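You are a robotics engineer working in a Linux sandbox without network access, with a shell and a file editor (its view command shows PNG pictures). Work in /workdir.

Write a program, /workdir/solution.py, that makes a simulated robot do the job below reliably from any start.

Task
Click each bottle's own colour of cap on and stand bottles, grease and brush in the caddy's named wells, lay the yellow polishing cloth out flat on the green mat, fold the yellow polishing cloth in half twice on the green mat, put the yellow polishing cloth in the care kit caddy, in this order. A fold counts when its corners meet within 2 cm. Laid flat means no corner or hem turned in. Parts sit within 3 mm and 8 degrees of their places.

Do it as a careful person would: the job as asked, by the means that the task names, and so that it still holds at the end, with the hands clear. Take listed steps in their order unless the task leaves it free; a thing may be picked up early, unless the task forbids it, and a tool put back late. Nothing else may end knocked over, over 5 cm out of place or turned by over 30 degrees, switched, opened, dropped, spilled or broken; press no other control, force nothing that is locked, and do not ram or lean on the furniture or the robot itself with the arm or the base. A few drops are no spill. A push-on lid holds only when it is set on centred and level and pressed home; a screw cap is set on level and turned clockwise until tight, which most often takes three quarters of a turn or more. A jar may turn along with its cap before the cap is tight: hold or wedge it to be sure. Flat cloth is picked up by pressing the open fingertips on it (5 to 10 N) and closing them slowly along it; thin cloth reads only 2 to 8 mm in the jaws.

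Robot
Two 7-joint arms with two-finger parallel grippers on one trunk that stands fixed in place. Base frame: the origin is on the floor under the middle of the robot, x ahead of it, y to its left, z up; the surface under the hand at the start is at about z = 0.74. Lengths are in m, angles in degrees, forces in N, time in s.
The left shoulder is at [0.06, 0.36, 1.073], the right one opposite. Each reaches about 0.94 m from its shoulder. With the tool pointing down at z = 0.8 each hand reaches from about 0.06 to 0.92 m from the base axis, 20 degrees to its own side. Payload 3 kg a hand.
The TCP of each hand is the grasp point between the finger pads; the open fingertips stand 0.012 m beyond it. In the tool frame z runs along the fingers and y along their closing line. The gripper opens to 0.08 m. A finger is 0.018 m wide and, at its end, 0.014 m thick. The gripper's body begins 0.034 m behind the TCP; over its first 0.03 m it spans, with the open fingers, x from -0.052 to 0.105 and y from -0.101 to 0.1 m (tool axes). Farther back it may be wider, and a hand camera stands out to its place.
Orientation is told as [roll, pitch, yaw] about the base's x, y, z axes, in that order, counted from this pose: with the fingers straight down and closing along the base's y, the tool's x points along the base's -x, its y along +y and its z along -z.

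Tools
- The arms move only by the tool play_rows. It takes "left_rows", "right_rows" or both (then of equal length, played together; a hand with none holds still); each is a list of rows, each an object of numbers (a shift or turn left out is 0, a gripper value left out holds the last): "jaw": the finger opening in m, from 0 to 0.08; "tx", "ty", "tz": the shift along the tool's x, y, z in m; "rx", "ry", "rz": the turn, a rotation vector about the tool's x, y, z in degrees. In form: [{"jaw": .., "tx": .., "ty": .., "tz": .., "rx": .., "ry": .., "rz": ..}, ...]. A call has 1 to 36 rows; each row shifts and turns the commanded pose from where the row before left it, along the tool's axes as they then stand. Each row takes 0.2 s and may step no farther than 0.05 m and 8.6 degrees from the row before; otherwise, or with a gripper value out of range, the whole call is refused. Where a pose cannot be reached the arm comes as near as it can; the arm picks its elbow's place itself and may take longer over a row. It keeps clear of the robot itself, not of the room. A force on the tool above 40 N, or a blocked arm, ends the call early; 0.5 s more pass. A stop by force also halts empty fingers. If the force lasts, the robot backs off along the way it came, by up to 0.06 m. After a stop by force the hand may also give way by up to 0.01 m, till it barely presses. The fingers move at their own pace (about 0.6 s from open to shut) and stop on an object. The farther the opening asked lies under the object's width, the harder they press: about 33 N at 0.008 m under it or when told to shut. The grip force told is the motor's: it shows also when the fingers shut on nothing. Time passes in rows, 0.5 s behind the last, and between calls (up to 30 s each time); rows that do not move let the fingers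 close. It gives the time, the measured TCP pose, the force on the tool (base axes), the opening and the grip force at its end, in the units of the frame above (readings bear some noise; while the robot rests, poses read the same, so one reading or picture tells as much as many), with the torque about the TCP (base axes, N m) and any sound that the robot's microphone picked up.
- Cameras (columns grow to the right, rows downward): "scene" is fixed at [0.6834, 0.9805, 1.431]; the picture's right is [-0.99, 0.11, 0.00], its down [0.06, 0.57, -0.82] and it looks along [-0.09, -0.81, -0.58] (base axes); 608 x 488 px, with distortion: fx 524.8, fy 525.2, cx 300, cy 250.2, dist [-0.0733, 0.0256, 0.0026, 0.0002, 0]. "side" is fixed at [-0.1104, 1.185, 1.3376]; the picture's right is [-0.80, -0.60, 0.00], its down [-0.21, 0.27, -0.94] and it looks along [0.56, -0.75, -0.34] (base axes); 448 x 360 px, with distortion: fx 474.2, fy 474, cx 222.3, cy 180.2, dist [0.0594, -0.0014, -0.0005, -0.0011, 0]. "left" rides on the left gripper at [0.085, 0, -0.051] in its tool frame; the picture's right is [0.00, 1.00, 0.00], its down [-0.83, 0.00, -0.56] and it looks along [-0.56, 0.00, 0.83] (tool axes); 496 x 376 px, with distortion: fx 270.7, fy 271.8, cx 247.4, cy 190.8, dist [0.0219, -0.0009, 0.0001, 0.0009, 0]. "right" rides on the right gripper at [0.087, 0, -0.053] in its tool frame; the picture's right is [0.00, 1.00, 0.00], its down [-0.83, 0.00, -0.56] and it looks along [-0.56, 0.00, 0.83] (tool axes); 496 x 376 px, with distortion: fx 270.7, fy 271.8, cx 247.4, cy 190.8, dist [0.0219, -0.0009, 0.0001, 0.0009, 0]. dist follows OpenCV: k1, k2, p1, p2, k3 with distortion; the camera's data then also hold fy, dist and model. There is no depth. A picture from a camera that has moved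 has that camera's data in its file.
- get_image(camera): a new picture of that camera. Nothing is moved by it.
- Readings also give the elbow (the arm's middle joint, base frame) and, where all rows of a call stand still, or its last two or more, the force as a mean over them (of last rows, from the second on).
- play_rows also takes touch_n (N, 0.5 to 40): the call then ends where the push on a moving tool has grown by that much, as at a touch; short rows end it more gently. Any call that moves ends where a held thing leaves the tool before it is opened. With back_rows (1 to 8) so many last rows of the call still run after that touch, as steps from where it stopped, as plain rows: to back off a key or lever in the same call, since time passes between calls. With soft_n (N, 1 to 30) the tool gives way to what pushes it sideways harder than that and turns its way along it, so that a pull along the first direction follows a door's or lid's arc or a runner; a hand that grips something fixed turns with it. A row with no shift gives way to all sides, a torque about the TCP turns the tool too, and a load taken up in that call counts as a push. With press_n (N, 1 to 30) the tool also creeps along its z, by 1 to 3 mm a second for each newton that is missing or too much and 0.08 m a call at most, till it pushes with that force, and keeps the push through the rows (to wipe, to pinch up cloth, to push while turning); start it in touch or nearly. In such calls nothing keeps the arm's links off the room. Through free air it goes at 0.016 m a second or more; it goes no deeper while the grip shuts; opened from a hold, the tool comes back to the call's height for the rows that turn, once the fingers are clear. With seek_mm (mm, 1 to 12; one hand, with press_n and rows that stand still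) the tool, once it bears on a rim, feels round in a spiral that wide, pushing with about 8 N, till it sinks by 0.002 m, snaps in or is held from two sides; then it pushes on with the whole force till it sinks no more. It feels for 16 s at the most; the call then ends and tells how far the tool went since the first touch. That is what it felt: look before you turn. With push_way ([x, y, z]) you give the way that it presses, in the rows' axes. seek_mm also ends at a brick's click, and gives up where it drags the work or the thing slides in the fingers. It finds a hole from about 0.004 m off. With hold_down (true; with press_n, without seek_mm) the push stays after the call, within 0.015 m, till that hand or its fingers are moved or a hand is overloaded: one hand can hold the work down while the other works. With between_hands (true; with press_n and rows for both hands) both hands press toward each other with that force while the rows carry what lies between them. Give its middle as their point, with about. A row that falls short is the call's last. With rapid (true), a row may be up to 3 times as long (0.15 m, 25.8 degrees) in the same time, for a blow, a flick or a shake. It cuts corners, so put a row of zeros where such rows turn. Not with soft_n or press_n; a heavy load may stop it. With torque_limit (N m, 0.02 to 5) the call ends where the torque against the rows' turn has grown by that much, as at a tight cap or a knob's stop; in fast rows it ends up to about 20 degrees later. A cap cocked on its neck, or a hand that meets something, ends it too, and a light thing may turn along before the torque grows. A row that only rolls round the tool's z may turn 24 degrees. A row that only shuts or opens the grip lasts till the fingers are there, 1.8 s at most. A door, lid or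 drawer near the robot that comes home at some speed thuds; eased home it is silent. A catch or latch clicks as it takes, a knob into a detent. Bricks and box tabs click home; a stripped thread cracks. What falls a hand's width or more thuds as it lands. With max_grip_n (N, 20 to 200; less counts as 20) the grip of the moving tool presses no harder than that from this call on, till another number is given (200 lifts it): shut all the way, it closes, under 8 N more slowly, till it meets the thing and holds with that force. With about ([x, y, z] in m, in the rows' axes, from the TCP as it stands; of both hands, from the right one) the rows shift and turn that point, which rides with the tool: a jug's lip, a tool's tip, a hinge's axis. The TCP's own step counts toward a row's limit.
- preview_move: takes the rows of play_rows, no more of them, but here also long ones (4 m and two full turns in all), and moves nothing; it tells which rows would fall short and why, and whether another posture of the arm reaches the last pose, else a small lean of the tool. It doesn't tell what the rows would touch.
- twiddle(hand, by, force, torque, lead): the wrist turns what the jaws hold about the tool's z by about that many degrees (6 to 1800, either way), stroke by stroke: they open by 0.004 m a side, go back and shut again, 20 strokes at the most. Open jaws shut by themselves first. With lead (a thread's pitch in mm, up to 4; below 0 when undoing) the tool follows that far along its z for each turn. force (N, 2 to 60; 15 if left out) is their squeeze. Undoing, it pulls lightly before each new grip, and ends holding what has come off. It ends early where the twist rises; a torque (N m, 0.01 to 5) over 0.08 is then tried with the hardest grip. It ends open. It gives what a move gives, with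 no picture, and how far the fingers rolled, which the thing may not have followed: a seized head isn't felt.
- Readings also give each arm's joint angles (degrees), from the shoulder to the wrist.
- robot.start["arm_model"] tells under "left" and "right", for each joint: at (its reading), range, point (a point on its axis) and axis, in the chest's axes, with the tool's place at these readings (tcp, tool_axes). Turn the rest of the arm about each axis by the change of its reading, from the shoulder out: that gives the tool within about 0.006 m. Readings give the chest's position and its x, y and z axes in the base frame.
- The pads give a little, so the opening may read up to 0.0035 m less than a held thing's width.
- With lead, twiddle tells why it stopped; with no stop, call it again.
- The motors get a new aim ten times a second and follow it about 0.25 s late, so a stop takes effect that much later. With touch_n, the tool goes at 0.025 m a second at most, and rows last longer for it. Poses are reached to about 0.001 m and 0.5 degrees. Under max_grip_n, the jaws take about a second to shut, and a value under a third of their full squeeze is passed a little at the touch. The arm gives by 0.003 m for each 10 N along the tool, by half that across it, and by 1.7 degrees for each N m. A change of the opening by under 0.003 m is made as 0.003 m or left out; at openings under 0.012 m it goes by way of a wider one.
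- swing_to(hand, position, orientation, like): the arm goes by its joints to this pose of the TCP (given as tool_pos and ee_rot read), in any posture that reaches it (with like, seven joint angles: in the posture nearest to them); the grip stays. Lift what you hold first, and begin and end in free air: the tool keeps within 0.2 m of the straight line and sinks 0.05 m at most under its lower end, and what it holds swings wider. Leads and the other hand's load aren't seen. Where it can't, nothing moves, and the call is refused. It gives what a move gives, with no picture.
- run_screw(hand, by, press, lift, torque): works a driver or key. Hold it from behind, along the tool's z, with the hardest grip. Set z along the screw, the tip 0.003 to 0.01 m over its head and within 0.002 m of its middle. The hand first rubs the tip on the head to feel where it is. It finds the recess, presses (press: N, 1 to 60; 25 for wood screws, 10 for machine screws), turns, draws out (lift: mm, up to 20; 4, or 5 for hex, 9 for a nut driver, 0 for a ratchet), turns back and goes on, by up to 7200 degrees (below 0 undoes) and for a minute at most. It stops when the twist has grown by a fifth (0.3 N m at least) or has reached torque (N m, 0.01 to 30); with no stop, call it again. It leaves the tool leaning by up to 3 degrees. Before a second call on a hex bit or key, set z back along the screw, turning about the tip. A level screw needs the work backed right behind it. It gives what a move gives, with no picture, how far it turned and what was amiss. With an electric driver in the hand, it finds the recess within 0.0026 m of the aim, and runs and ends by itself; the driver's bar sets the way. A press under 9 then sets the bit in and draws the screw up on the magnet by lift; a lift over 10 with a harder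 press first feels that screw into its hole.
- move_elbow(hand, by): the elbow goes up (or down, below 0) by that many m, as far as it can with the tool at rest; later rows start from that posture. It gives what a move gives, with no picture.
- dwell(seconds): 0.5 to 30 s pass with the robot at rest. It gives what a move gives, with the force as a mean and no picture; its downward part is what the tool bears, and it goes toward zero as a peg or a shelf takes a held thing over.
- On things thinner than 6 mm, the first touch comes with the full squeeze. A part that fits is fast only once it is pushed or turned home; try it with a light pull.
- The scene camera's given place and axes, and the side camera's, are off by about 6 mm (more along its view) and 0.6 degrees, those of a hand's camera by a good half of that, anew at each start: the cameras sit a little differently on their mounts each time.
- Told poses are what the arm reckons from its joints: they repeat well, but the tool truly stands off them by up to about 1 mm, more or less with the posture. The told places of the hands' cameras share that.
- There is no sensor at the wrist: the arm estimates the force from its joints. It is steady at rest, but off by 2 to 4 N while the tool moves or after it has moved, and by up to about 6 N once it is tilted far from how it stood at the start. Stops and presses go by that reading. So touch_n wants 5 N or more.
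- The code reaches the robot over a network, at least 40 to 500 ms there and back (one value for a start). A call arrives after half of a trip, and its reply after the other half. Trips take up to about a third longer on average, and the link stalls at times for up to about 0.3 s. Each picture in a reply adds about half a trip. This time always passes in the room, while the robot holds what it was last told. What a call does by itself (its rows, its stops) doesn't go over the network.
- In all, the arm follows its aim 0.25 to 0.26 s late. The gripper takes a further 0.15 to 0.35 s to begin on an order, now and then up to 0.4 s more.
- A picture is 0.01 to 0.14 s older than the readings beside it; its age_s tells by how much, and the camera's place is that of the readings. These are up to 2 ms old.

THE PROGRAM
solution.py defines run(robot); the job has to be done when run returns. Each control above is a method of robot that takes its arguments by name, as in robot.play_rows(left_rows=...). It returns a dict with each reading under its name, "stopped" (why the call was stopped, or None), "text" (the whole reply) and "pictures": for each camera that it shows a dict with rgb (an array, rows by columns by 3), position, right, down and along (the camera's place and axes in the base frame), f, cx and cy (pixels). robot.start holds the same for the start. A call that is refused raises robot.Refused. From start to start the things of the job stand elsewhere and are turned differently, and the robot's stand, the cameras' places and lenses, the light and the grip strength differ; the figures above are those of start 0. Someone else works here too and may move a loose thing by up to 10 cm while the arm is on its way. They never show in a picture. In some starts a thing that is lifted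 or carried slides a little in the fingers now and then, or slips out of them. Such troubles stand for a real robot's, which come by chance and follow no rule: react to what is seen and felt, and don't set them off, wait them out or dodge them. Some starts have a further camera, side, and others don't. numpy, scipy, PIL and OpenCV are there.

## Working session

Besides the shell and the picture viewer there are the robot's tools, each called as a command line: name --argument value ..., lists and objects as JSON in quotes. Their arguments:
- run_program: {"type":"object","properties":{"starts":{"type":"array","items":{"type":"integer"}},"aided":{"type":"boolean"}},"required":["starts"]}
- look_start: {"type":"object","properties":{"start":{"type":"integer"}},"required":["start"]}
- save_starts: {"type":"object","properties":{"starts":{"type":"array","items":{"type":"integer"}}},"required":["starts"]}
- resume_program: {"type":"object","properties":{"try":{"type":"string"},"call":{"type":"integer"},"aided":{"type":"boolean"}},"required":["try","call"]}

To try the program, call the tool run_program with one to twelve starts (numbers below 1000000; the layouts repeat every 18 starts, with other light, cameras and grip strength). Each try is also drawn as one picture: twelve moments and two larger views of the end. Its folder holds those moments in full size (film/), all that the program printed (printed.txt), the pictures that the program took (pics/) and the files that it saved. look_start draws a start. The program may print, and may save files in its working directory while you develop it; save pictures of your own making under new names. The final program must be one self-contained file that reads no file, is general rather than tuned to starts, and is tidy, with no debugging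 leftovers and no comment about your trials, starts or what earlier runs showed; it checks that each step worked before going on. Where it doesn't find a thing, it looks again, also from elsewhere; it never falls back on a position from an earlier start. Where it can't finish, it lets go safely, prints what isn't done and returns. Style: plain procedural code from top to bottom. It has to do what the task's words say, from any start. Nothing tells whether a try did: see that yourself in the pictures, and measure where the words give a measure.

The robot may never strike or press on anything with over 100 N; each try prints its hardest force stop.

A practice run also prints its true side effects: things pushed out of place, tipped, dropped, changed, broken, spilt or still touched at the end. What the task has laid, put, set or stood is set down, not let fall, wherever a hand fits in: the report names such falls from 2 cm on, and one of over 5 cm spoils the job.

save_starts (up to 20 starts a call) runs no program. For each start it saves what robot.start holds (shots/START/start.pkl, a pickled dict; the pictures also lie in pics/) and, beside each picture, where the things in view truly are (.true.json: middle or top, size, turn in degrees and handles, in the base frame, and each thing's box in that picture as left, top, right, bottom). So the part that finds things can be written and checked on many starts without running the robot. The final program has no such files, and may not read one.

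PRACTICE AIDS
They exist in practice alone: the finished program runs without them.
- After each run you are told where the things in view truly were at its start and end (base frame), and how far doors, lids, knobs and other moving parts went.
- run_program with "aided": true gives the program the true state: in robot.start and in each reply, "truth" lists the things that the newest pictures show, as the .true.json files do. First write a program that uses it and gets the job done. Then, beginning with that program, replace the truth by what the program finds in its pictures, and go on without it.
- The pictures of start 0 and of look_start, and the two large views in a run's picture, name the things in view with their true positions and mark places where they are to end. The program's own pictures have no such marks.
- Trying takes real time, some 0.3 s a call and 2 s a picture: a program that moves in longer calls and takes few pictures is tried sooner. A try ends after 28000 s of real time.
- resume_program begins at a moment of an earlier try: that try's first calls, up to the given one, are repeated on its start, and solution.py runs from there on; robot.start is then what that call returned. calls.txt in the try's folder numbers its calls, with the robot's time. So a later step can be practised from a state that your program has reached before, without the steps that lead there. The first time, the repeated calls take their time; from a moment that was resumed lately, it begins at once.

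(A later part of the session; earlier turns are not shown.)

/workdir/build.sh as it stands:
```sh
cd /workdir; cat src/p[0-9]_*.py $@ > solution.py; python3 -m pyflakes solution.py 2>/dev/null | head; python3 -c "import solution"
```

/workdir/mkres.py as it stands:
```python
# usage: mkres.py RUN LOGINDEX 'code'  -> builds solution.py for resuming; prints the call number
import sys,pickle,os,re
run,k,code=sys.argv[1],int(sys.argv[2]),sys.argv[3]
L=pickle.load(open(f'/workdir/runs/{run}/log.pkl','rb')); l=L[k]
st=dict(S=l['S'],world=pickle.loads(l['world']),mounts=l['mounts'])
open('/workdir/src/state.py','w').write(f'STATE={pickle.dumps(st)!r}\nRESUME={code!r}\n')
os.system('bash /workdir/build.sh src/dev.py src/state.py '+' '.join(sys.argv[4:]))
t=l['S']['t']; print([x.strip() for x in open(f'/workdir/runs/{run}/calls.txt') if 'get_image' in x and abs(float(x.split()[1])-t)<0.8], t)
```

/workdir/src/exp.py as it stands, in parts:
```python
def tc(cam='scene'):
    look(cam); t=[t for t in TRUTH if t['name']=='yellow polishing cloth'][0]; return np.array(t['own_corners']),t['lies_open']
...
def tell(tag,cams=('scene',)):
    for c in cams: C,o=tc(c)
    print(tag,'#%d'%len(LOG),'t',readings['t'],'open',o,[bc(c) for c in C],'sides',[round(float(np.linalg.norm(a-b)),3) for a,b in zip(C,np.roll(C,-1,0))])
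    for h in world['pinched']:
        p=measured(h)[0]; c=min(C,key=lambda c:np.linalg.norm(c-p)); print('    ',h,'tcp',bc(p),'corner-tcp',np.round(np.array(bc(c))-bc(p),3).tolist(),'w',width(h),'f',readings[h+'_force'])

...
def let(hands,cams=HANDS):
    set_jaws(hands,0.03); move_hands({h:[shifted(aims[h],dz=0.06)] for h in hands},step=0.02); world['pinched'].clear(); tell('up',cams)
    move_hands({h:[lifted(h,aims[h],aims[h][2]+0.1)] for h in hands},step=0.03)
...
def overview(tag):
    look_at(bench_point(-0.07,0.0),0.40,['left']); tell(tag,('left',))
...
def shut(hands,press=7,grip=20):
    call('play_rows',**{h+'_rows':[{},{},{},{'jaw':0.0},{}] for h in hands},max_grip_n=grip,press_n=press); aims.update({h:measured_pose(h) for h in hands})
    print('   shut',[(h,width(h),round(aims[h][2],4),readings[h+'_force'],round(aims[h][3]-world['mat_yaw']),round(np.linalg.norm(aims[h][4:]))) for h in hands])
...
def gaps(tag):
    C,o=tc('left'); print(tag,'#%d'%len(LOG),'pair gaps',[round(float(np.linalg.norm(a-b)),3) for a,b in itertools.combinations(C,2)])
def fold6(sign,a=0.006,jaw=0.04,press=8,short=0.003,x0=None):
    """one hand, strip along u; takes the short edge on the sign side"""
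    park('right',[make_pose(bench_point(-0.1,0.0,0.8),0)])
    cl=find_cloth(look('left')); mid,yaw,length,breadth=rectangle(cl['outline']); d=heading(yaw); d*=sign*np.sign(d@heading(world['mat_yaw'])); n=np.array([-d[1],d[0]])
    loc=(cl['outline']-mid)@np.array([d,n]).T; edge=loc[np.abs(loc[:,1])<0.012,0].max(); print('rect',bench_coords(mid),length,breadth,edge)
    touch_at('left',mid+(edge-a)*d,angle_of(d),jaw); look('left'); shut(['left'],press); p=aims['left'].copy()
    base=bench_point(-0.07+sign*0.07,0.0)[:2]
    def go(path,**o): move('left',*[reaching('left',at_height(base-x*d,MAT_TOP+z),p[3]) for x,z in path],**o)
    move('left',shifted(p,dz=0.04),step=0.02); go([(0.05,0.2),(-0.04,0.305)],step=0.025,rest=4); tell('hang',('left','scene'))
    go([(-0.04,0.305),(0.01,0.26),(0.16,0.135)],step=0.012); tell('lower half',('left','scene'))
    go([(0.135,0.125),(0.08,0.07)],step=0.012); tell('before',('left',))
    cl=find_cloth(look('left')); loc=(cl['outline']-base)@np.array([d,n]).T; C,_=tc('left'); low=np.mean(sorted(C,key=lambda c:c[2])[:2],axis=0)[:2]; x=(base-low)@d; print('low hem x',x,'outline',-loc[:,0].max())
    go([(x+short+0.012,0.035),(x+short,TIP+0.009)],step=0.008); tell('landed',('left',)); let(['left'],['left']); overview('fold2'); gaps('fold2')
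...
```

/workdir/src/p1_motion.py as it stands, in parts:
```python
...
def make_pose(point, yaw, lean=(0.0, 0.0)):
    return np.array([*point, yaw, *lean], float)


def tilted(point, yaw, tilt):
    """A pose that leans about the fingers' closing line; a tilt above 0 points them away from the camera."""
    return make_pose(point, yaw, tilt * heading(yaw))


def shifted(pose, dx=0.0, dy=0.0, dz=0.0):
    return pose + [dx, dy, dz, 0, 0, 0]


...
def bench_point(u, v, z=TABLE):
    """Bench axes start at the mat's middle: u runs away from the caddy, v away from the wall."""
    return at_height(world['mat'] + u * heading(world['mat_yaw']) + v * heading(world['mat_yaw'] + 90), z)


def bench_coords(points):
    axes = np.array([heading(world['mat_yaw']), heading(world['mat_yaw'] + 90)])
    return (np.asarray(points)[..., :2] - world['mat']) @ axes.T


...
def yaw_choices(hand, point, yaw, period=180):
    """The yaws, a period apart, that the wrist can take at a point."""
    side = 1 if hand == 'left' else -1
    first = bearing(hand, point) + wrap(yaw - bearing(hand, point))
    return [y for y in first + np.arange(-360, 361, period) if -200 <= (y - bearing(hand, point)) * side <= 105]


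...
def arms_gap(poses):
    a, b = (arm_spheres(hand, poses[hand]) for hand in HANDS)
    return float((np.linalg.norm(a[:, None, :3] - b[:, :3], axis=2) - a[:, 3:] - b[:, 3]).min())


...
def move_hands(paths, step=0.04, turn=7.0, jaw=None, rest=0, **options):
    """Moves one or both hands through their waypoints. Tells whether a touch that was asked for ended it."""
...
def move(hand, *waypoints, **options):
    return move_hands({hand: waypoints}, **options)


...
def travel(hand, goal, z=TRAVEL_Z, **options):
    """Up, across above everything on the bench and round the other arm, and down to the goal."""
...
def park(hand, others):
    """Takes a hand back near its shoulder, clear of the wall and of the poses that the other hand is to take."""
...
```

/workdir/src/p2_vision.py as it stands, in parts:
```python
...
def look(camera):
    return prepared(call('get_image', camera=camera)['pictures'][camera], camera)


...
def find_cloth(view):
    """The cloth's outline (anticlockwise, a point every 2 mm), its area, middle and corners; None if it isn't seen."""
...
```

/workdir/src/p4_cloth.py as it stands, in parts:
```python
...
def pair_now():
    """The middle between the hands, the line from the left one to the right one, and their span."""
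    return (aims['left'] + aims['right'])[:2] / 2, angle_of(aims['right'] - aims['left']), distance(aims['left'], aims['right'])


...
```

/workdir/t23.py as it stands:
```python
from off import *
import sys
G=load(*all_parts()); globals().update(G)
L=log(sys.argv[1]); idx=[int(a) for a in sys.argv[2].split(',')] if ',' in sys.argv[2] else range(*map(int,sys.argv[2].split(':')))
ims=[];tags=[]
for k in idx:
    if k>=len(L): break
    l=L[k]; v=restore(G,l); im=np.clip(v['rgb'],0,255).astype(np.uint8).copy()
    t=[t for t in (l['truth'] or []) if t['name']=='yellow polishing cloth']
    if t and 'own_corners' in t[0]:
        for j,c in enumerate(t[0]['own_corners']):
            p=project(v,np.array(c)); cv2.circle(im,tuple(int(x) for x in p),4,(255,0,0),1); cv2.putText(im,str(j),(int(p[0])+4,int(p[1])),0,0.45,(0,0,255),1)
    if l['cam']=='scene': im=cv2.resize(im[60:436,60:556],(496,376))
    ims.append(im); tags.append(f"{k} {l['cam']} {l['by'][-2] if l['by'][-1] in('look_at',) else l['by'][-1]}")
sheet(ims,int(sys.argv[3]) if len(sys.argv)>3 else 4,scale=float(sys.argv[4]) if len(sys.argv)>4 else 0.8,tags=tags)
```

resume_program --try "026_start1" --call 373 --aided true

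```text
start 1: the program ran to its end; ended at 872 s after 27 calls; force stops 0; side effects: none; picture: runs/027_start1/film.png
truly, at the start (base frame, m): oil bottle middle [0.608, 0.11, 0.784], turned -133.0 degrees; wash bottle middle [0.654, 0.0, 0.789], turned 94.0 degrees; grease tub middle [0.544, 0.149, 0.759], turned -122.0 degrees; chain brush middle [0.477, 0.229, 0.758], turned -60.0 degrees; bottle cap middle [0.408, 0.288, 0.75], turned -146.0 degrees; bottle cap middle [0.438, 0.323, 0.75], turned 42.0 degrees; yellow polishing cloth middle [0.632, -0.114, 0.755], its own corners [[0.617, -0.138, 0.741], [0.556, -0.068, 0.741], [0.617, -0.172, 0.759], [0.7, -0.228, 0.741]], 28% lying open; green mat top [0.709, 0.38, 0.742], turned 135.0 degrees; care kit caddy top [0.377, 0.121, 0.744], turned -135.0 degrees; care kit caddy middle [0.408, 0.09, 0.751], turned -135.0 degrees; orange t-shirt middle [0.799, 0.089, 0.762], its own corners (two of the hem, then the upper outer ends) [[0.818, 0.141, 0.743], [0.8, 0.082, 0.742], [0.732, 0.11, 0.741], [0.911, 0.039, 0.741]], the middle of its top edge [0.792, 0.032, 0.742], 22% lying open
truly, at the end (base frame, m): oil bottle middle [0.524, 0.071, 0.788], turned -133.0 degrees; wash bottle middle [0.493, 0.039, 0.793], turned 104.0 degrees; grease tub middle [0.46, 0.007, 0.763], turned -92.0 degrees; chain brush middle [0.429, -0.026, 0.762], turned -135.0 degrees; bottle cap middle [0.524, 0.071, 0.826], turned -167.0 degrees; bottle cap middle [0.493, 0.039, 0.836], turned 12.0 degrees; yellow polishing cloth middle [0.698, 0.379, 0.755], its own corners [[0.719, 0.426, 0.765], [0.758, 0.349, 0.772], [0.768, 0.393, 0.746], [0.76, 0.383, 0.748]], 23% lying open; green mat top [0.709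, 0.38, 0.742], turned 135.0 degrees; care kit caddy top [0.377, 0.121, 0.744], turned -135.0 degrees; orange t-shirt middle [0.799, 0.089, 0.762], its own corners (two of the hem, then the upper outer ends) [[0.818, 0.141, 0.743], [0.8, 0.082, 0.742], [0.732, 0.11, 0.741], [0.911, 0.039, 0.741]], the middle of its top edge [0.792, 0.032, 0.742], 22% lying open
```

```bash
cd /workdir && cat runs/027_start1/out.txt | cut -c1-330 | head -n -3; python3 t23.py 027_start1 0:20 4 0.62
```

```text
rect [-0.06949664 -0.03897689] 0.29086972045898435 0.1420690612792969 0.14299984104877367
   shut [('left', 0.0032, np.float64(0.7602), [-1.0, -0.7, 10.0], -92, 1)]
hang #4 t 847.6 open 0.16 [[0.085, 0.083, 0.117], [0.053, -0.052, 0.29], [0.048, -0.037, 0.02], [0.02, -0.043, 0.014]] sides [0.222, 0.27, 0.029, 0.176]
     left tcp [0.039, -0.001, 0.305] corner-tcp [0.014, -0.051, -0.015] w 0.0017 f [-0.3, 0.0, -0.3]
lower half #6 t 853.8 open 0.28 [[0.01, 0.032, 0.034], [-0.186, -0.034, 0.11], [0.024, -0.035, 0.009], [0.011, -0.035, 0.011]] sides [0.22, 0.233, 0.013, 0.07]
     left tcp [-0.159, 0.006, 0.134] corner-tcp [-0.027, -0.04, -0.024] w 0.0017 f [1.2, 1.7, 1.7]
before #7 t 857.3 open 0.27 [[-0.0, 0.028, 0.042], [-0.092, -0.047, 0.061], [0.025, -0.035, 0.008], [0.012, -0.035, 0.011]] sides [0.12, 0.129, 0.013, 0.071]
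     left tcp [-0.079, 0.004, 0.07] corner-tcp [-0.013, -0.051, -0.009] w 0.0017 f [-0.6, -0.2, 1.6]
low hem x -0.019696649741694397 outline -0.07106229299762289
landed #10 t 862.2 open 0.22 [[0.044, 0.021, 0.011], [0.011, -0.046, 0.033], [0.048, -0.035, 0.005], [0.033, -0.035, 0.004]] sides [0.077, 0.048, 0.015, 0.057]
     left tcp [0.017, -0.001, 0.024] corner-tcp [0.027, 0.022, -0.013] w 0.002 f [-3.1, 0.0, 5.8]
up #11 t 866.5 open 0.23 [[0.037, 0.026, 0.023], [0.01, -0.056, 0.03], [0.048, -0.032, 0.004], [0.035, -0.033, 0.006]] sides [0.087, 0.052, 0.013, 0.062]
fold2 #13 t 871.3 open 0.23 [[0.037, 0.026, 0.023], [0.01, -0.056, 0.03], [0.048, -0.032, 0.004], [0.035, -0.033, 0.006]] sides [0.087, 0.052, 0.013, 0.062]
fold2 #14 pair gaps [0.087, 0.062, 0.062, 0.052, 0.042, 0.013]
```

View /workdir/v/a.png

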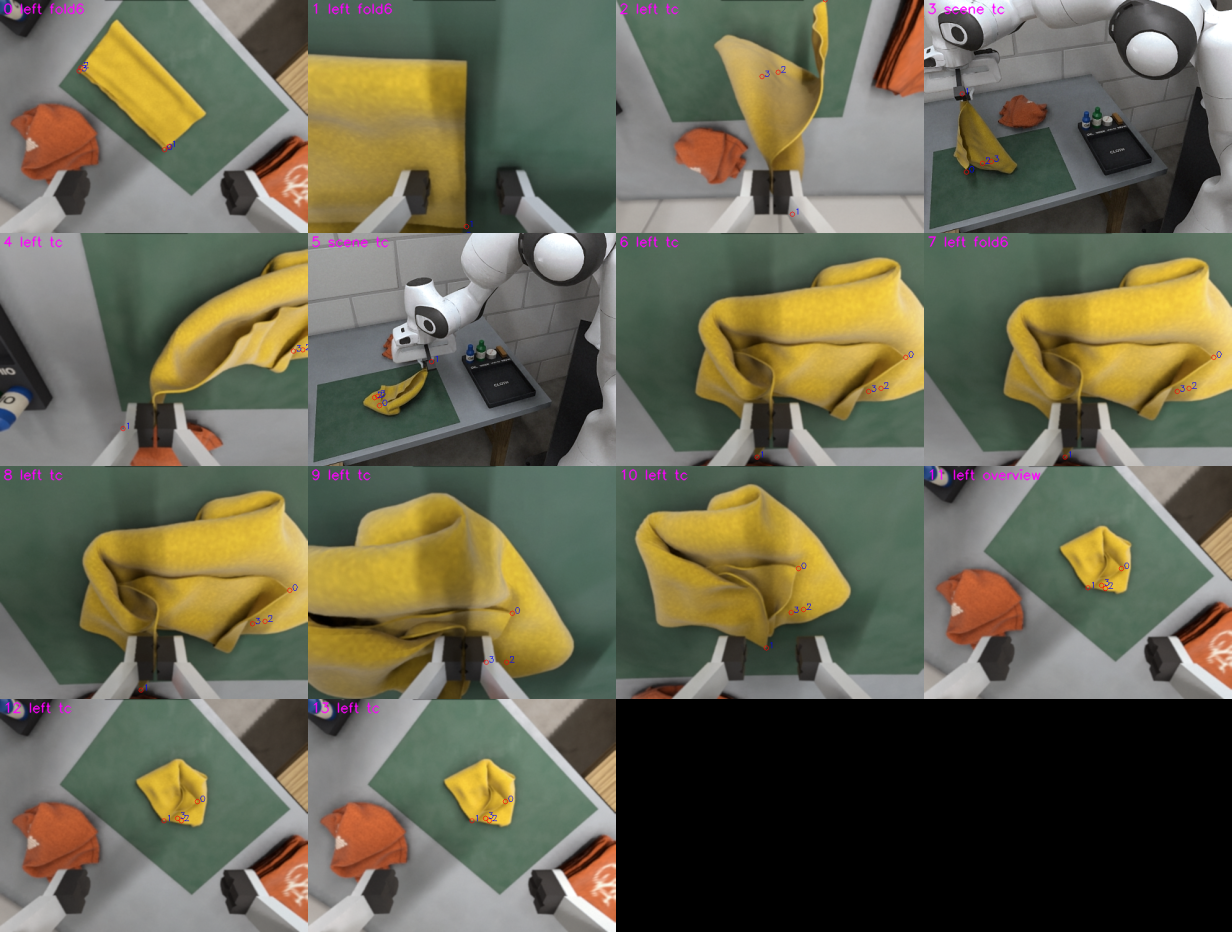

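```bash
cd /workdir && sed -i "s/move('left',shifted(p,dz=0.04),step=0.02); go(\[(0.05,0.2),(-0.04,0.305)\]/move('left',shifted(p,dz=0.04),step=0.02); tell('lifted',('left',)); go([(0.05,0.2),(-0.04,0.305)]/" src/exp.py && python3 mkres.py 026_start1 12 'fold6(1,0.017,0.05,10)' src/exp.py
```

```text
['373 829.4 s get_image', '374 829.7 s get_image'] 829.1
```

resume_program --try "026_start1" --call 373 --aided true

```text
start 1: the program ran to its end; ended at 871 s after 28 calls; force stops 0; side effects: none; picture: runs/028_start1/film.png
truly, at the start (base frame, m): oil bottle middle [0.608, 0.11, 0.784], turned -133.0 degrees; wash bottle middle [0.654, 0.0, 0.789], turned 94.0 degrees; grease tub middle [0.544, 0.149, 0.759], turned -122.0 degrees; chain brush middle [0.477, 0.229, 0.758], turned -60.0 degrees; bottle cap middle [0.408, 0.288, 0.75], turned -146.0 degrees; bottle cap middle [0.438, 0.323, 0.75], turned 42.0 degrees; yellow polishing cloth middle [0.632, -0.114, 0.755], its own corners [[0.617, -0.138, 0.741], [0.556, -0.068, 0.741], [0.617, -0.172, 0.759], [0.7, -0.228, 0.741]], 28% lying open; green mat top [0.709, 0.38, 0.742], turned 135.0 degrees; care kit caddy top [0.377, 0.121, 0.744], turned -135.0 degrees; care kit caddy middle [0.408, 0.09, 0.751], turned -135.0 degrees; orange t-shirt middle [0.799, 0.089, 0.762], its own corners (two of the hem, then the upper outer ends) [[0.818, 0.141, 0.743], [0.8, 0.082, 0.742], [0.732, 0.11, 0.741], [0.911, 0.039, 0.741]], the middle of its top edge [0.792, 0.032, 0.742], 22% lying open
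truly, at the end (base frame, m): oil bottle middle [0.524, 0.071, 0.788], turned -133.0 degrees; wash bottle middle [0.493, 0.039, 0.793], turned 104.0 degrees; grease tub middle [0.46, 0.007, 0.763], turned -92.0 degrees; chain brush middle [0.429, -0.026, 0.762], turned -135.0 degrees; bottle cap middle [0.524, 0.071, 0.826], turned -167.0 degrees; bottle cap middle [0.493, 0.039, 0.836], turned 12.0 degrees; yellow polishing cloth middle [0.663, 0.339, 0.751], its own corners [[0.74, 0.332, 0.763], [0.723, 0.346, 0.773], [0.75, 0.307, 0.743], [0.74, 0.352, 0.743]], 27% lying open; green mat top [0.709, 0.38, 0.742], turned 135.0 degrees; care kit caddy top [0.377, 0.121, 0.744], turned -135.0 degrees; orange t-shirt middle [0.799, 0.089, 0.762], its own corners (two of the hem, then the upper outer ends) [[0.818, 0.141, 0.743], [0.8, 0.082, 0.742], [0.732, 0.11, 0.741], [0.911, 0.039, 0.741]], the middle of its top edge [0.792, 0.032, 0.742], 22% lying open
```

```bash
cd /workdir && cat runs/028_start1/out.txt | cut -c1-330 | head -n -3; python3 t23.py 028_start1 1:13 4 0.62
```

```text
rect [-0.0695305  -0.03890311] 0.29086154174804685 0.1420911102294922 0.14302726155936138
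   shut [('left', 0.0038, np.float64(0.7563), [-1.5, -0.4, 10.6], -93, 0)]
lifted #3 t 843.4 open 0.45 [[0.078, -0.093, 0.042], [0.066, -0.076, 0.053], [-0.181, -0.091, 0.018], [-0.181, -0.101, 0.014]] sides [0.024, 0.25, 0.011, 0.261]
     left tcp [0.056, -0.044, 0.048] corner-tcp [0.01, -0.032, 0.005] w 0.0035 f [-0.7, -0.1, -1.7]
hang #5 t 848.1 open 0.1 [[0.061, -0.047, 0.303], [0.054, -0.026, 0.308], [0.044, -0.073, 0.062], [0.032, -0.054, 0.039]] sides [0.023, 0.251, 0.032, 0.266]
     left tcp [0.04, -0.001, 0.305] corner-tcp [0.014, -0.025, 0.003] w 0.0035 f [-0.3, 0.1, 0.1]
lower half #7 t 854.3 open 0.29 [[-0.132, -0.038, 0.132], [-0.145, -0.018, 0.138], [-0.036, -0.078, 0.001], [-0.007, -0.04, 0.001]] sides [0.024, 0.185, 0.047, 0.181]
     left tcp [-0.158, 0.007, 0.133] corner-tcp [0.013, -0.025, 0.005] w 0.0035 f [-0.2, -0.4, 0.0]
before #8 t 857.7 open 0.28 [[-0.064, -0.049, 0.058], [-0.069, -0.028, 0.074], [-0.036, -0.078, 0.001], [-0.012, -0.037, 0.001]] sides [0.027, 0.094, 0.048, 0.078]
     left tcp [-0.08, 0.003, 0.07] corner-tcp [0.011, -0.031, 0.004] w 0.0035 f [-1.2, -1.0, 1.0]
low hem x 0.021781172747697718 outline -0.0048308387339849245
landed #11 t 861.5 open 0.26 [[-0.011, -0.052, 0.02], [-0.019, -0.03, 0.029], [-0.025, -0.079, 0.001], [-0.004, -0.04, 0.001]] sides [0.026, 0.057, 0.045, 0.024]
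     left tcp [-0.024, 0.001, 0.021] corner-tcp [0.005, -0.031, 0.008] w 0.0035 f [-0.5, 0.6, 2.1]
up #12 t 864.8 open 0.27 [[-0.015, -0.055, 0.021], [-0.017, -0.033, 0.031], [-0.026, -0.08, 0.001], [-0.001, -0.041, 0.001]] sides [0.024, 0.056, 0.046, 0.028]
fold2 #14 t 869.6 open 0.27 [[-0.015, -0.055, 0.021], [-0.017, -0.033, 0.031], [-0.026, -0.08, 0.001], [-0.001, -0.041, 0.001]] sides [0.024, 0.056, 0.046, 0.028]
fold2 #15 pair gaps [0.024, 0.034, 0.028, 0.056, 0.035, 0.046]
```

View /workdir/v/a.png

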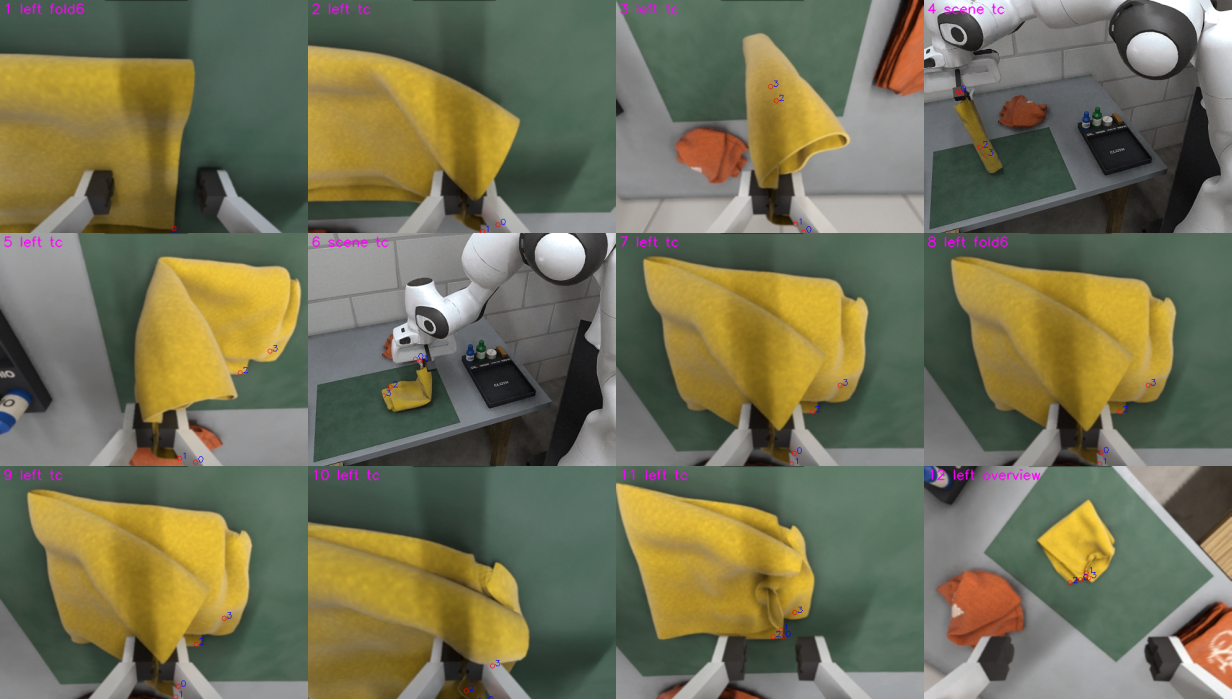

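```bash
cd /workdir && cat >> src/exp.py <<'E'
def fold7(sign,a_spine=0.006,a_open=0.012,b=0.01,jaw=0.045,press=9,short=0.003,tl=15,tr=8):
    cl=find_cloth(look('left')); C,_=tc('left'); uv=bench_coords(cl['outline']); two=sorted(C,key=lambda c:-sign*bench_coords(c)[1])[:2]
    oc=bench_coords(np.array(two)); op=(oc[:,0].min()-b, sign*(np.min(sign*oc[:,1])-a_open))
    sp=uv[np.argmax(uv@[-1,sign])]; print('open',oc,'spine',sp); sp=(sp[0]+b,sp[1]-sign*a_spine)
    my=world['mat_yaw']; yaw={'right':my,'left':yaw_choices('left',bench_point(*op),my+180,360)[0]}; tilt={'right':tr,'left':tl}
    def P(h,u,v,z): return tilted(bench_point(u,v,MAT_TOP+z),yaw[h],tilt[h])
    poses={'left':P('left',*op,TIP),'right':P('right',*sp,TIP)}; print('gap',arms_gap(poses),yaw)
    travel('left',shifted(P('left',op[0]+0.1,op[1],TIP),dz=0.1),jaw=jaw); world['pinched']['left']=1
    travel('right',shifted(poses['right'],dz=0.05),jaw=jaw); move('left',shifted(poses['left'],dz=0.05))
    for h in ('right','left'):
        move(h,shifted(poses[h],dz=0.02)); move(h,shifted(poses[h],dz=-0.008),step=0.002,touch_n=5); world['pinched'][h]=1
    tell('down',(*HANDS,'scene')); shut(HANDS,press)
    us={h:bench_coords(aims[h])[0] for h in HANDS}; x0=sign*0.06
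    def go(path,**o): move_hands({h:[P(h,us[h],x0-sign*x,z) for x,z in path] for h in HANDS},**o)
    move_hands({h:[shifted(aims[h],dz=0.04)] for h in HANDS},step=0.02); tell('lifted',HANDS)
    go([(0.05,0.2),(-0.04,0.305)],step=0.025,rest=4)
    move('left',P('left',us['left']+0.04,x0+sign*0.04,0.305),step=0.003,touch_n=5); us['left']=bench_coords(aims['left'])[0]-0.01; print('span',pair_now()[2]); tell('hang')
    go([(-0.04,0.305),(0.01,0.26),(0.16,0.135)],step=0.012); tell('lower half',('left',))
    go([(0.135,0.125),(0.08,0.07)],step=0.012); tell('before',HANDS); C,_=tc('left')
    low=bench_coords(np.array(sorted(C,key=lambda c:c[2])[:2])).mean(0); top=bench_coords(np.array(sorted(C,key=lambda c:c[2])[2:])).mean(0); x=(x0-low[1])*sign; du=low[0]-top[0]; print('low',low,'du',du)
    for h in HANDS: us[h]+=du
    go([(x+short+0.012,0.035),(x+short,TIP+0.009)],step=0.008); tell('landed',('left',)); let(HANDS); park('right',[make_pose(bench_point(-0.1,0.0,0.8),0)]); overview('fold2'); gaps('fold2')
E
python3 mkres.py 026_start1 16 'fold7(1)' src/exp.py
```

```text
['384 849.8 s get_image', '385 850.1 s get_image'] 849.5
```

resume_program --try "026_start1" --call 384 --aided true

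```text
start 1: the program ran to its end; ended at 915 s after 38 calls; force stops 0; side effects: none; picture: runs/029_start1/film.png
truly, at the start (base frame, m): oil bottle middle [0.608, 0.11, 0.784], turned -133.0 degrees; wash bottle middle [0.654, 0.0, 0.789], turned 94.0 degrees; grease tub middle [0.544, 0.149, 0.759], turned -122.0 degrees; chain brush middle [0.477, 0.229, 0.758], turned -60.0 degrees; bottle cap middle [0.408, 0.288, 0.75], turned -146.0 degrees; bottle cap middle [0.438, 0.323, 0.75], turned 42.0 degrees; yellow polishing cloth middle [0.632, -0.114, 0.755], its own corners [[0.617, -0.138, 0.741], [0.556, -0.068, 0.741], [0.617, -0.172, 0.759], [0.7, -0.228, 0.741]], 28% lying open; green mat top [0.709, 0.38, 0.742], turned 135.0 degrees; care kit caddy top [0.377, 0.121, 0.744], turned -135.0 degrees; care kit caddy middle [0.408, 0.09, 0.751], turned -135.0 degrees; orange t-shirt middle [0.799, 0.089, 0.762], its own corners (two of the hem, then the upper outer ends) [[0.818, 0.141, 0.743], [0.8, 0.082, 0.742], [0.732, 0.11, 0.741], [0.911, 0.039, 0.741]], the middle of its top edge [0.792, 0.032, 0.742], 22% lying open
truly, at the end (base frame, m): oil bottle middle [0.524, 0.071, 0.788], turned -133.0 degrees; wash bottle middle [0.493, 0.039, 0.793], turned 104.0 degrees; grease tub middle [0.46, 0.007, 0.763], turned -92.0 degrees; chain brush middle [0.429, -0.026, 0.762], turned -135.0 degrees; bottle cap middle [0.524, 0.071, 0.826], turned -167.0 degrees; bottle cap middle [0.493, 0.039, 0.836], turned 12.0 degrees; yellow polishing cloth middle [0.568, 0.246, 0.755], its own corners [[0.595, 0.328, 0.743], [0.584, 0.329, 0.749], [0.562, 0.319, 0.743], [0.553, 0.317, 0.744]], 20% lying open; green mat top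 [0.709, 0.38, 0.742], turned 135.0 degrees; care kit caddy top [0.377, 0.121, 0.744], turned -135.0 degrees; orange t-shirt middle [0.799, 0.089, 0.762], its own corners (two of the hem, then the upper outer ends) [[0.818, 0.141, 0.743], [0.8, 0.082, 0.742], [0.732, 0.11, 0.741], [0.911, 0.039, 0.741]], the middle of its top edge [0.792, 0.032, 0.742], 22% lying open
```

```bash
cd /workdir && cat runs/029_start1/out.txt | cut -c1-330 | head -n -3; python3 t23.py 029_start1 2:18 4 0.62
```

```text
open [[-0.07221471  0.13647161]
 [-0.06019389  0.13293607]] spine [-0.19911707  0.09364324]
gap 0.014091921733789259 {'right': np.float64(45.0), 'left': np.float64(-135.00000000000003)}
down #5 t 870.1 open 0.5 [[-0.063, 0.137, 0.009], [-0.074, 0.139, 0.008], [-0.088, -0.13, 0.018], [-0.08, -0.132, 0.014]] sides [0.011, 0.27, 0.009, 0.269]
     left tcp [-0.082, 0.121, 0.016] corner-tcp [0.008, 0.018, -0.008] w 0.0449 f [-0.2, 0.0, 2.7]
     right tcp [-0.19, 0.087, 0.025] corner-tcp [0.116, 0.052, -0.017] w 0.0449 f [0.1, -1.2, 0.1]
   shut [('left', 0.0038, np.float64(0.7581), [-0.9, 0.4, 10.3], -180, 15), ('right', 0.0035, np.float64(0.7565), [-1.2, -2.8, 9.2], -1, 8)]
lifted #7 t 876.8 open 0.43 [[-0.063, 0.122, 0.039], [-0.076, 0.122, 0.046], [-0.085, -0.105, 0.018], [-0.076, -0.106, 0.014]] sides [0.015, 0.229, 0.01, 0.229]
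     left tcp [-0.083, 0.121, 0.053] corner-tcp [0.007, 0.001, -0.007] w 0.0038 f [-0.4, -1.4, -1.4]
     right tcp [-0.187, 0.087, 0.048] corner-tcp [0.111, 0.035, -0.002] w 0.0035 f [-1.7, 0.8, -0.2]
span 0.1173805479702102
hang #8 t 884.1 open 0.09 [[-0.049, 0.1, 0.29], [-0.06, 0.1, 0.298], [-0.104, 0.083, 0.077], [-0.105, 0.095, 0.073]] sides [0.014, 0.226, 0.013, 0.224]
     left tcp [-0.068, 0.1, 0.305] corner-tcp [0.008, 0.0, -0.007] w 0.0035 f [-1.7, -1.4, 0.2]
     right tcp [-0.185, 0.098, 0.305] corner-tcp [0.125, 0.002, -0.007] w 0.0035 f [0.5, 2.2, 0.3]
lower half #9 t 890.0 open 0.22 [[-0.059, -0.098, 0.121], [-0.07, -0.098, 0.129], [-0.122, 0.04, 0.001], [-0.129, 0.05, 0.001]] sides [0.014, 0.195, 0.012, 0.203]
     left tcp [-0.077, -0.099, 0.135] corner-tcp [0.007, 0.001, -0.006] w 0.0035 f [-1.3, 0.0, 1.1]
     right tcp [-0.185, -0.099, 0.135] corner-tcp [0.115, 0.001, -0.006] w 0.0035 f [-1.1, -0.5, -0.1]
before #11 t 893.1 open 0.21 [[-0.059, -0.019, 0.056], [-0.071, -0.019, 0.064], [-0.122, 0.041, 0.001], [-0.127, 0.052, 0.001]] sides [0.014, 0.101, 0.012, 0.112]
     left tcp [-0.078, -0.021, 0.07] corner-tcp [0.007, 0.002, -0.006] w 0.0035 f [-0.7, -0.8, 1.4]
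     right tcp [-0.186, -0.02, 0.071] corner-tcp [0.064, 0.061, -0.07] w 0.0035 f [-0.7, -0.1, 0.6]
low [-0.12489416  0.04631549] du -0.05975052301026332
landed #13 t 897.6 open 0.18 [[-0.118, 0.045, 0.006], [-0.13, 0.045, 0.014], [-0.149, 0.063, 0.001], [-0.156, 0.069, 0.002]] sides [0.014, 0.029, 0.009, 0.044]
     left tcp [-0.137, 0.044, 0.02] corner-tcp [0.007, 0.001, -0.006] w 0.0035 f [0.2, -0.7, 1.8]
     right tcp [-0.245, 0.043, 0.021] corner-tcp [0.089, 0.026, -0.019] w 0.0035 f [0.1, 0.9, 2.1]
up #15 t 900.7 open 0.2 [[-0.12, 0.045, 0.001], [-0.127, 0.053, 0.007], [-0.15, 0.062, 0.001], [-0.158, 0.066, 0.002]] sides [0.013, 0.025, 0.009, 0.043]
! 908.9 ['left hand out of reach, approached as far as the arm can: row 1']
fold2 #17 t 914.0 open 0.2 [[-0.12, 0.045, 0.001], [-0.127, 0.053, 0.007], [-0.15, 0.062, 0.001], [-0.158, 0.066, 0.002]] sides [0.013, 0.025, 0.009, 0.043]
fold2 #18 pair gaps [0.013, 0.034, 0.043, 0.025, 0.034, 0.009]
```

View /workdir/v/a.png

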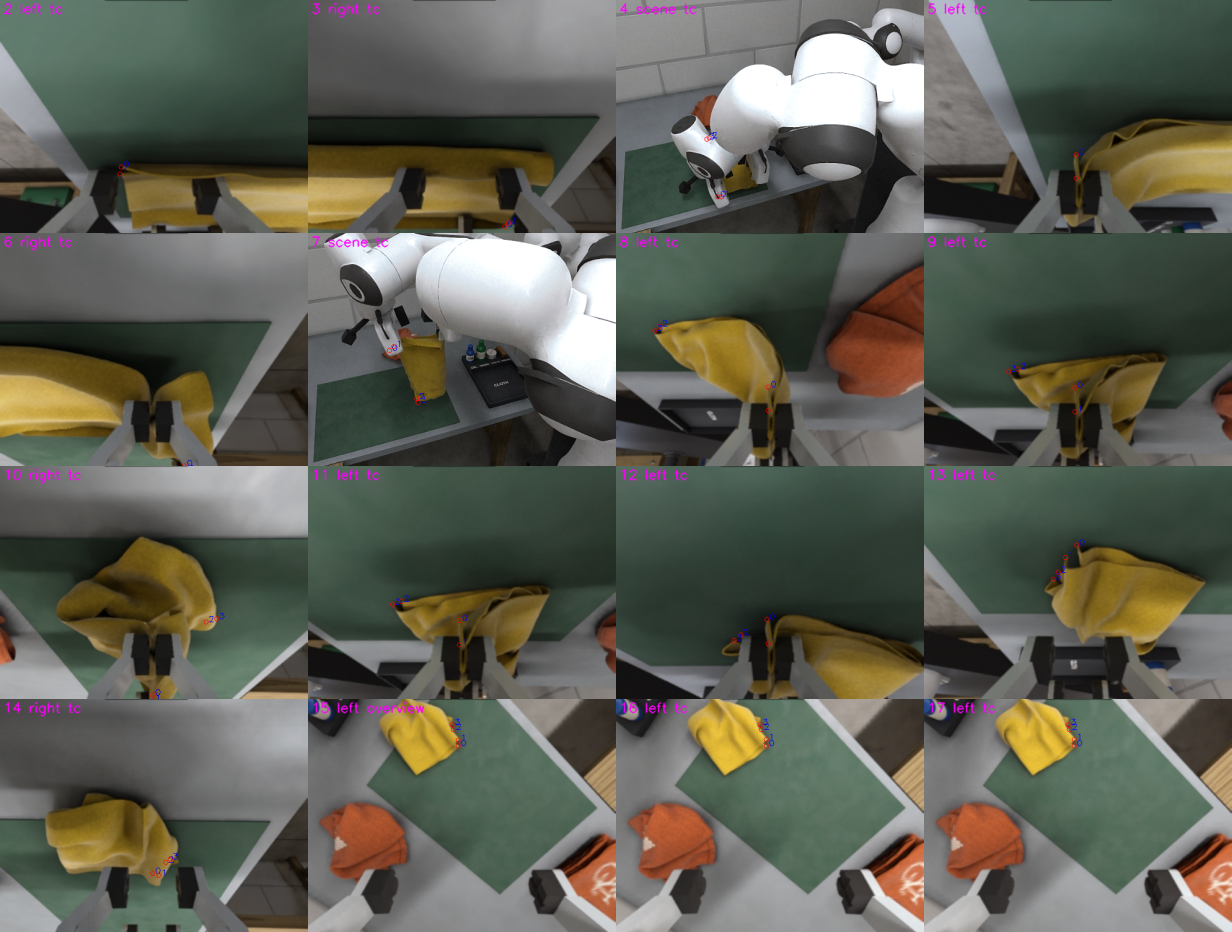

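```bash
cd /workdir && sed -i "s/sp=uv\[np.argmax(uv@\[-1,sign\])\];/sp=(uv[uv[:,1]*sign>0.06,0].min(),oc[:,1].mean());/" src/exp.py && python3 mkres.py 026_start1 16 'fold7(1)' src/exp.py
```

```text
['384 849.8 s get_image', '385 850.1 s get_image'] 849.5
```

resume_program --try "026_start1" --call 384 --aided true

```text
start 1: the program ran to its end; ended at 877 s after 14 calls; force stops 0; side effects: polish cloth is still touched; picture: runs/030_start1/film.png
truly, at the start (base frame, m): oil bottle middle [0.608, 0.11, 0.784], turned -133.0 degrees; wash bottle middle [0.654, 0.0, 0.789], turned 94.0 degrees; grease tub middle [0.544, 0.149, 0.759], turned -122.0 degrees; chain brush middle [0.477, 0.229, 0.758], turned -60.0 degrees; bottle cap middle [0.408, 0.288, 0.75], turned -146.0 degrees; bottle cap middle [0.438, 0.323, 0.75], turned 42.0 degrees; yellow polishing cloth middle [0.632, -0.114, 0.755], its own corners [[0.617, -0.138, 0.741], [0.556, -0.068, 0.741], [0.617, -0.172, 0.759], [0.7, -0.228, 0.741]], 28% lying open; green mat top [0.709, 0.38, 0.742], turned 135.0 degrees; care kit caddy top [0.377, 0.121, 0.744], turned -135.0 degrees; care kit caddy middle [0.408, 0.09, 0.751], turned -135.0 degrees; orange t-shirt middle [0.799, 0.089, 0.762], its own corners (two of the hem, then the upper outer ends) [[0.818, 0.141, 0.743], [0.8, 0.082, 0.742], [0.732, 0.11, 0.741], [0.911, 0.039, 0.741]], the middle of its top edge [0.792, 0.032, 0.742], 22% lying open
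truly, at the end (base frame, m): oil bottle middle [0.524, 0.071, 0.788], turned -133.0 degrees; wash bottle middle [0.493, 0.039, 0.793], turned 104.0 degrees; grease tub middle [0.46, 0.007, 0.763], turned -92.0 degrees; chain brush middle [0.429, -0.026, 0.762], turned -135.0 degrees; bottle cap middle [0.524, 0.071, 0.826], turned -167.0 degrees; bottle cap middle [0.493, 0.039, 0.836], turned 12.0 degrees; yellow polishing cloth middle [0.597, 0.295, 0.75], its own corners [[0.561, 0.441, 0.751], [0.548, 0.404, 0.772], [0.724, 0.232, 0.76], [0.732, 0.238, 0.756]], 46% lying open; green mat top [0.709, 0.38, 0.742], turned 135.0 degrees; care kit caddy top [0.377, 0.121, 0.744], turned -135.0 degrees; care kit caddy middle [0.408, 0.09, 0.751], turned -135.0 degrees; orange t-shirt middle [0.799, 0.089, 0.762], its own corners (two of the hem, then the upper outer ends) [[0.818, 0.141, 0.743], [0.8, 0.082, 0.742], [0.732, 0.11, 0.741], [0.911, 0.039, 0.741]], the middle of its top edge [0.792, 0.032, 0.742], 22% lying open; folded orange t-shirt middle [0.94, 0.648, 0.792], turned -135.0 degrees; folded orange t-shirt middle [0.949, 0.638, 0.771], turned -134.0 degrees; folded orange t-shirt middle [0.945, 0.646, 0.75], turned -136.0 degrees
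',HANDS)
    ~~~~~~~~~~^^^^^^^^^^^^^^^^^^^^^^^^^^^^^^^^^^^^^^^^^^^^^^^^^^^^^^^^^
  File "solution.py", line 314, in move_hands
    raise Trouble(stopped or 'an arm fell short')
<run_path>.Trouble: stopped in row 2 (left hand): the held thing left the tool; the commanded pose is now the measured one
```

```bash
cd /workdir && cat runs/030_start1/out.txt | cut -c1-330 | head -n -3; python3 t23.py 030_start1 2:18 4 0.62
```

```text
open [[-0.07221471  0.13647161]
 [-0.06019389  0.13293607]] spine (np.float64(-0.20306437972435123), np.float64(0.13470384181603728))
gap -0.009476879707418132 {'right': np.float64(45.0), 'left': np.float64(-135.00000000000003)}
down #5 t 870.5 open 0.49 [[-0.059, 0.132, 0.009], [-0.072, 0.135, 0.008], [-0.085, -0.135, 0.017], [-0.076, -0.136, 0.014]] sides [0.013, 0.271, 0.01, 0.269]
     left tcp [-0.082, 0.121, 0.017] corner-tcp [0.01, 0.014, -0.009] w 0.0449 f [-0.5, 0.0, 2.2]
     right tcp [-0.193, 0.128, 0.025] corner-tcp [0.121, 0.007, -0.017] w 0.0449 f [-1.8, -0.7, 1.7]
   shut [('left', 0.0, np.float64(0.7582), [-1.0, -0.8, 9.2], -180, 15), ('right', 0.0026, np.float64(0.7562), [-0.8, -1.6, 8.4], 0, 8)]
! 877.0 ['stopped in row 2 (left hand): the held thing left the tool; the commanded pose is now the measured one']
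Traceback (most recent call last):
  File "solution.py", line 1508, in run
    try: (resumed if STATE else _run)(r)
         ~~~~~~~~~~~~~~~~~~~~~~~~~~~~^^^
  File "solution.py", line 1503, in resumed
    exec(RESUME)
    ~~~~^^^^^^^^
  File "<string>", line 1, in <module>
  File "solution.py", line 1688, in fold7
    move_hands({h:[shifted(aims[h],dz=0.04)] for h in HANDS},step=0.02); tell('lifted',HANDS)
    ~~~~~~~~~~^^^^^^^^^^^^^^^^^^^^^^^^^^^^^^^^^^^^^^^^^^^^^^^^^^^^^^^^^
  File "solution.py", line 314, in move_hands
    raise Trouble(stopped or 'an arm fell short')
<run_path>.Trouble: stopped in row 2 (left hand): the held thing left the tool; the commanded pose is now the measured one
```

View /workdir/v/a.png

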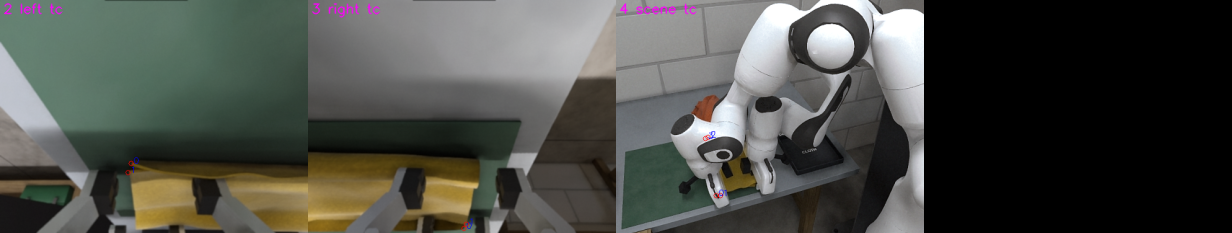

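```bash
cd /workdir && sed -i "s/move(h,shifted(poses\[h\],dz=0.02)); move(h,shifted(poses\[h\],dz=-0.008),step=0.002,touch_n=5); world/move(h,shifted(poses[h],dz=0.02),shifted(poses[h],dz=0.005),step=0.006); world/" src/exp.py && python3 mkres.py 026_start1 16 'fold7(1,0.016,0.018,0.011,tl=20)' src/exp.py
```

```text
['384 849.8 s get_image', '385 850.1 s get_image'] 849.5
```

resume_program --try "026_start1" --call 384 --aided true

```text
start 1: the program ran to its end; ended at 878 s after 15 calls; force stops 0; side effects: polish cloth is still touched; picture: runs/031_start1/film.png
truly, at the start (base frame, m): oil bottle middle [0.608, 0.11, 0.784], turned -133.0 degrees; wash bottle middle [0.654, 0.0, 0.789], turned 94.0 degrees; grease tub middle [0.544, 0.149, 0.759], turned -122.0 degrees; chain brush middle [0.477, 0.229, 0.758], turned -60.0 degrees; bottle cap middle [0.408, 0.288, 0.75], turned -146.0 degrees; bottle cap middle [0.438, 0.323, 0.75], turned 42.0 degrees; yellow polishing cloth middle [0.632, -0.114, 0.755], its own corners [[0.617, -0.138, 0.741], [0.556, -0.068, 0.741], [0.617, -0.172, 0.759], [0.7, -0.228, 0.741]], 28% lying open; green mat top [0.709, 0.38, 0.742], turned 135.0 degrees; care kit caddy top [0.377, 0.121, 0.744], turned -135.0 degrees; care kit caddy middle [0.408, 0.09, 0.751], turned -135.0 degrees; orange t-shirt middle [0.799, 0.089, 0.762], its own corners (two of the hem, then the upper outer ends) [[0.818, 0.141, 0.743], [0.8, 0.082, 0.742], [0.732, 0.11, 0.741], [0.911, 0.039, 0.741]], the middle of its top edge [0.792, 0.032, 0.742], 22% lying open
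truly, at the end (base frame, m): oil bottle middle [0.524, 0.071, 0.788], turned -133.0 degrees; wash bottle middle [0.493, 0.039, 0.793], turned 104.0 degrees; grease tub middle [0.46, 0.007, 0.763], turned -92.0 degrees; chain brush middle [0.429, -0.026, 0.762], turned -135.0 degrees; bottle cap middle [0.524, 0.071, 0.826], turned -167.0 degrees; bottle cap middle [0.493, 0.039, 0.836], turned 12.0 degrees; yellow polishing cloth middle [0.618, 0.284, 0.793], its own corners [[0.628, 0.371, 0.881], [0.623, 0.364, 0.87], [0.727, 0.239, 0.76], [0.735, 0.244, 0.756]], 32% lying open; green mat top [0.709, 0.38, 0.742], turned 135.0 degrees; care kit caddy top [0.377, 0.121, 0.744], turned -135.0 degrees; care kit caddy middle [0.408, 0.09, 0.751], turned -135.0 degrees; orange t-shirt middle [0.799, 0.089, 0.762], its own corners (two of the hem, then the upper outer ends) [[0.818, 0.141, 0.743], [0.8, 0.082, 0.742], [0.732, 0.11, 0.741], [0.911, 0.039, 0.741]], the middle of its top edge [0.792, 0.032, 0.742], 22% lying open; folded orange t-shirt middle [0.94, 0.648, 0.792], turned -135.0 degrees; folded orange t-shirt middle [0.949, 0.638, 0.771], turned -134.0 degrees
ds({h:[P(h,us[h],x0-sign*x,z) for x,z in path] for h in HANDS},**o)
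                      ~~~~~~~~~~^^^^^^^^^^^^^^^^^^^^^^^^^^^^^^^^^^^^^^^^^^^^^^^^^^^^^^^^^^^^^^^^^
  File "solution.py", line 314, in move_hands
    raise Trouble(stopped or 'an arm fell short')
<run_path>.Trouble: an arm fell short
```

```bash
cd /workdir && cat runs/031_start1/out.txt | cut -c1-330 | head -n -3; python3 t23.py 031_start1 2:18 4 0.62
```

```text
open [[-0.07221471  0.13647161]
 [-0.06019389  0.13293607]] spine (np.float64(-0.20306437972435123), np.float64(0.13470384181603728))
gap 0.005366375170158227 {'right': np.float64(45.0), 'left': np.float64(-135.0)}
down #5 t 867.4 open 0.49 [[-0.063, 0.136, 0.01], [-0.075, 0.139, 0.001], [-0.09, -0.132, 0.018], [-0.081, -0.132, 0.014]] sides [0.015, 0.272, 0.01, 0.269]
     left tcp [-0.083, 0.115, 0.017] corner-tcp [0.02, 0.021, -0.007] w 0.0449 f [-0.9, -0.5, 4.4]
     right tcp [-0.192, 0.119, 0.017] corner-tcp [0.117, 0.02, -0.016] w 0.0449 f [-0.1, -0.5, -0.2]
   shut [('left', 0.0041, np.float64(0.7586), [-2.4, 0.1, 11.3], -180, 20), ('right', 0.0035, np.float64(0.7563), [0.5, 0.0, 9.4], 0, 8)]
lifted #7 t 874.0 open 0.44 [[-0.068, 0.118, 0.048], [-0.076, 0.117, 0.037], [-0.089, -0.111, 0.018], [-0.08, -0.112, 0.014]] sides [0.014, 0.229, 0.01, 0.233]
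     left tcp [-0.084, 0.115, 0.053] corner-tcp [0.016, 0.003, -0.005] w 0.0041 f [-0.8, 0.8, -0.8]
     right tcp [-0.191, 0.118, 0.047] corner-tcp [0.115, -0.001, -0.01] w 0.0035 f [-0.1, -1.2, -0.5]
! 877.6 ['right hand out of reach, approached as far as the arm can: row 5 (row 5: the arm would meet the other arm; short by 0.018 m and 0.0 degrees)']
Traceback (most recent call last):
  File "solution.py", line 1508, in run
    try: (resumed if STATE else _run)(r)
         ~~~~~~~~~~~~~~~~~~~~~~~~~~~~^^^
  File "solution.py", line 1503, in resumed
    exec(RESUME)
    ~~~~^^^^^^^^
  File "<string>", line 1, in <module>
  File "solution.py", line 1689, in fold7
    go([(0.05,0.2),(-0.04,0.305)],step=0.025,rest=4)
    ~~^^^^^^^^^^^^^^^^^^^^^^^^^^^^^^^^^^^^^^^^^^^^^^
  File "solution.py", line 1687, in go
    def go(path,**o): move_hands({h:[P(h,us[h],x0-sign*x,z) for x,z in path] for h in HANDS},**o)
                      ~~~~~~~~~~^^^^^^^^^^^^^^^^^^^^^^^^^^^^^^^^^^^^^^^^^^^^^^^^^^^^^^^^^^^^^^^^^
  File "solution.py", line 314, in move_hands
    raise Trouble(stopped or 'an arm fell short')
<run_path>.Trouble: an arm fell short
```

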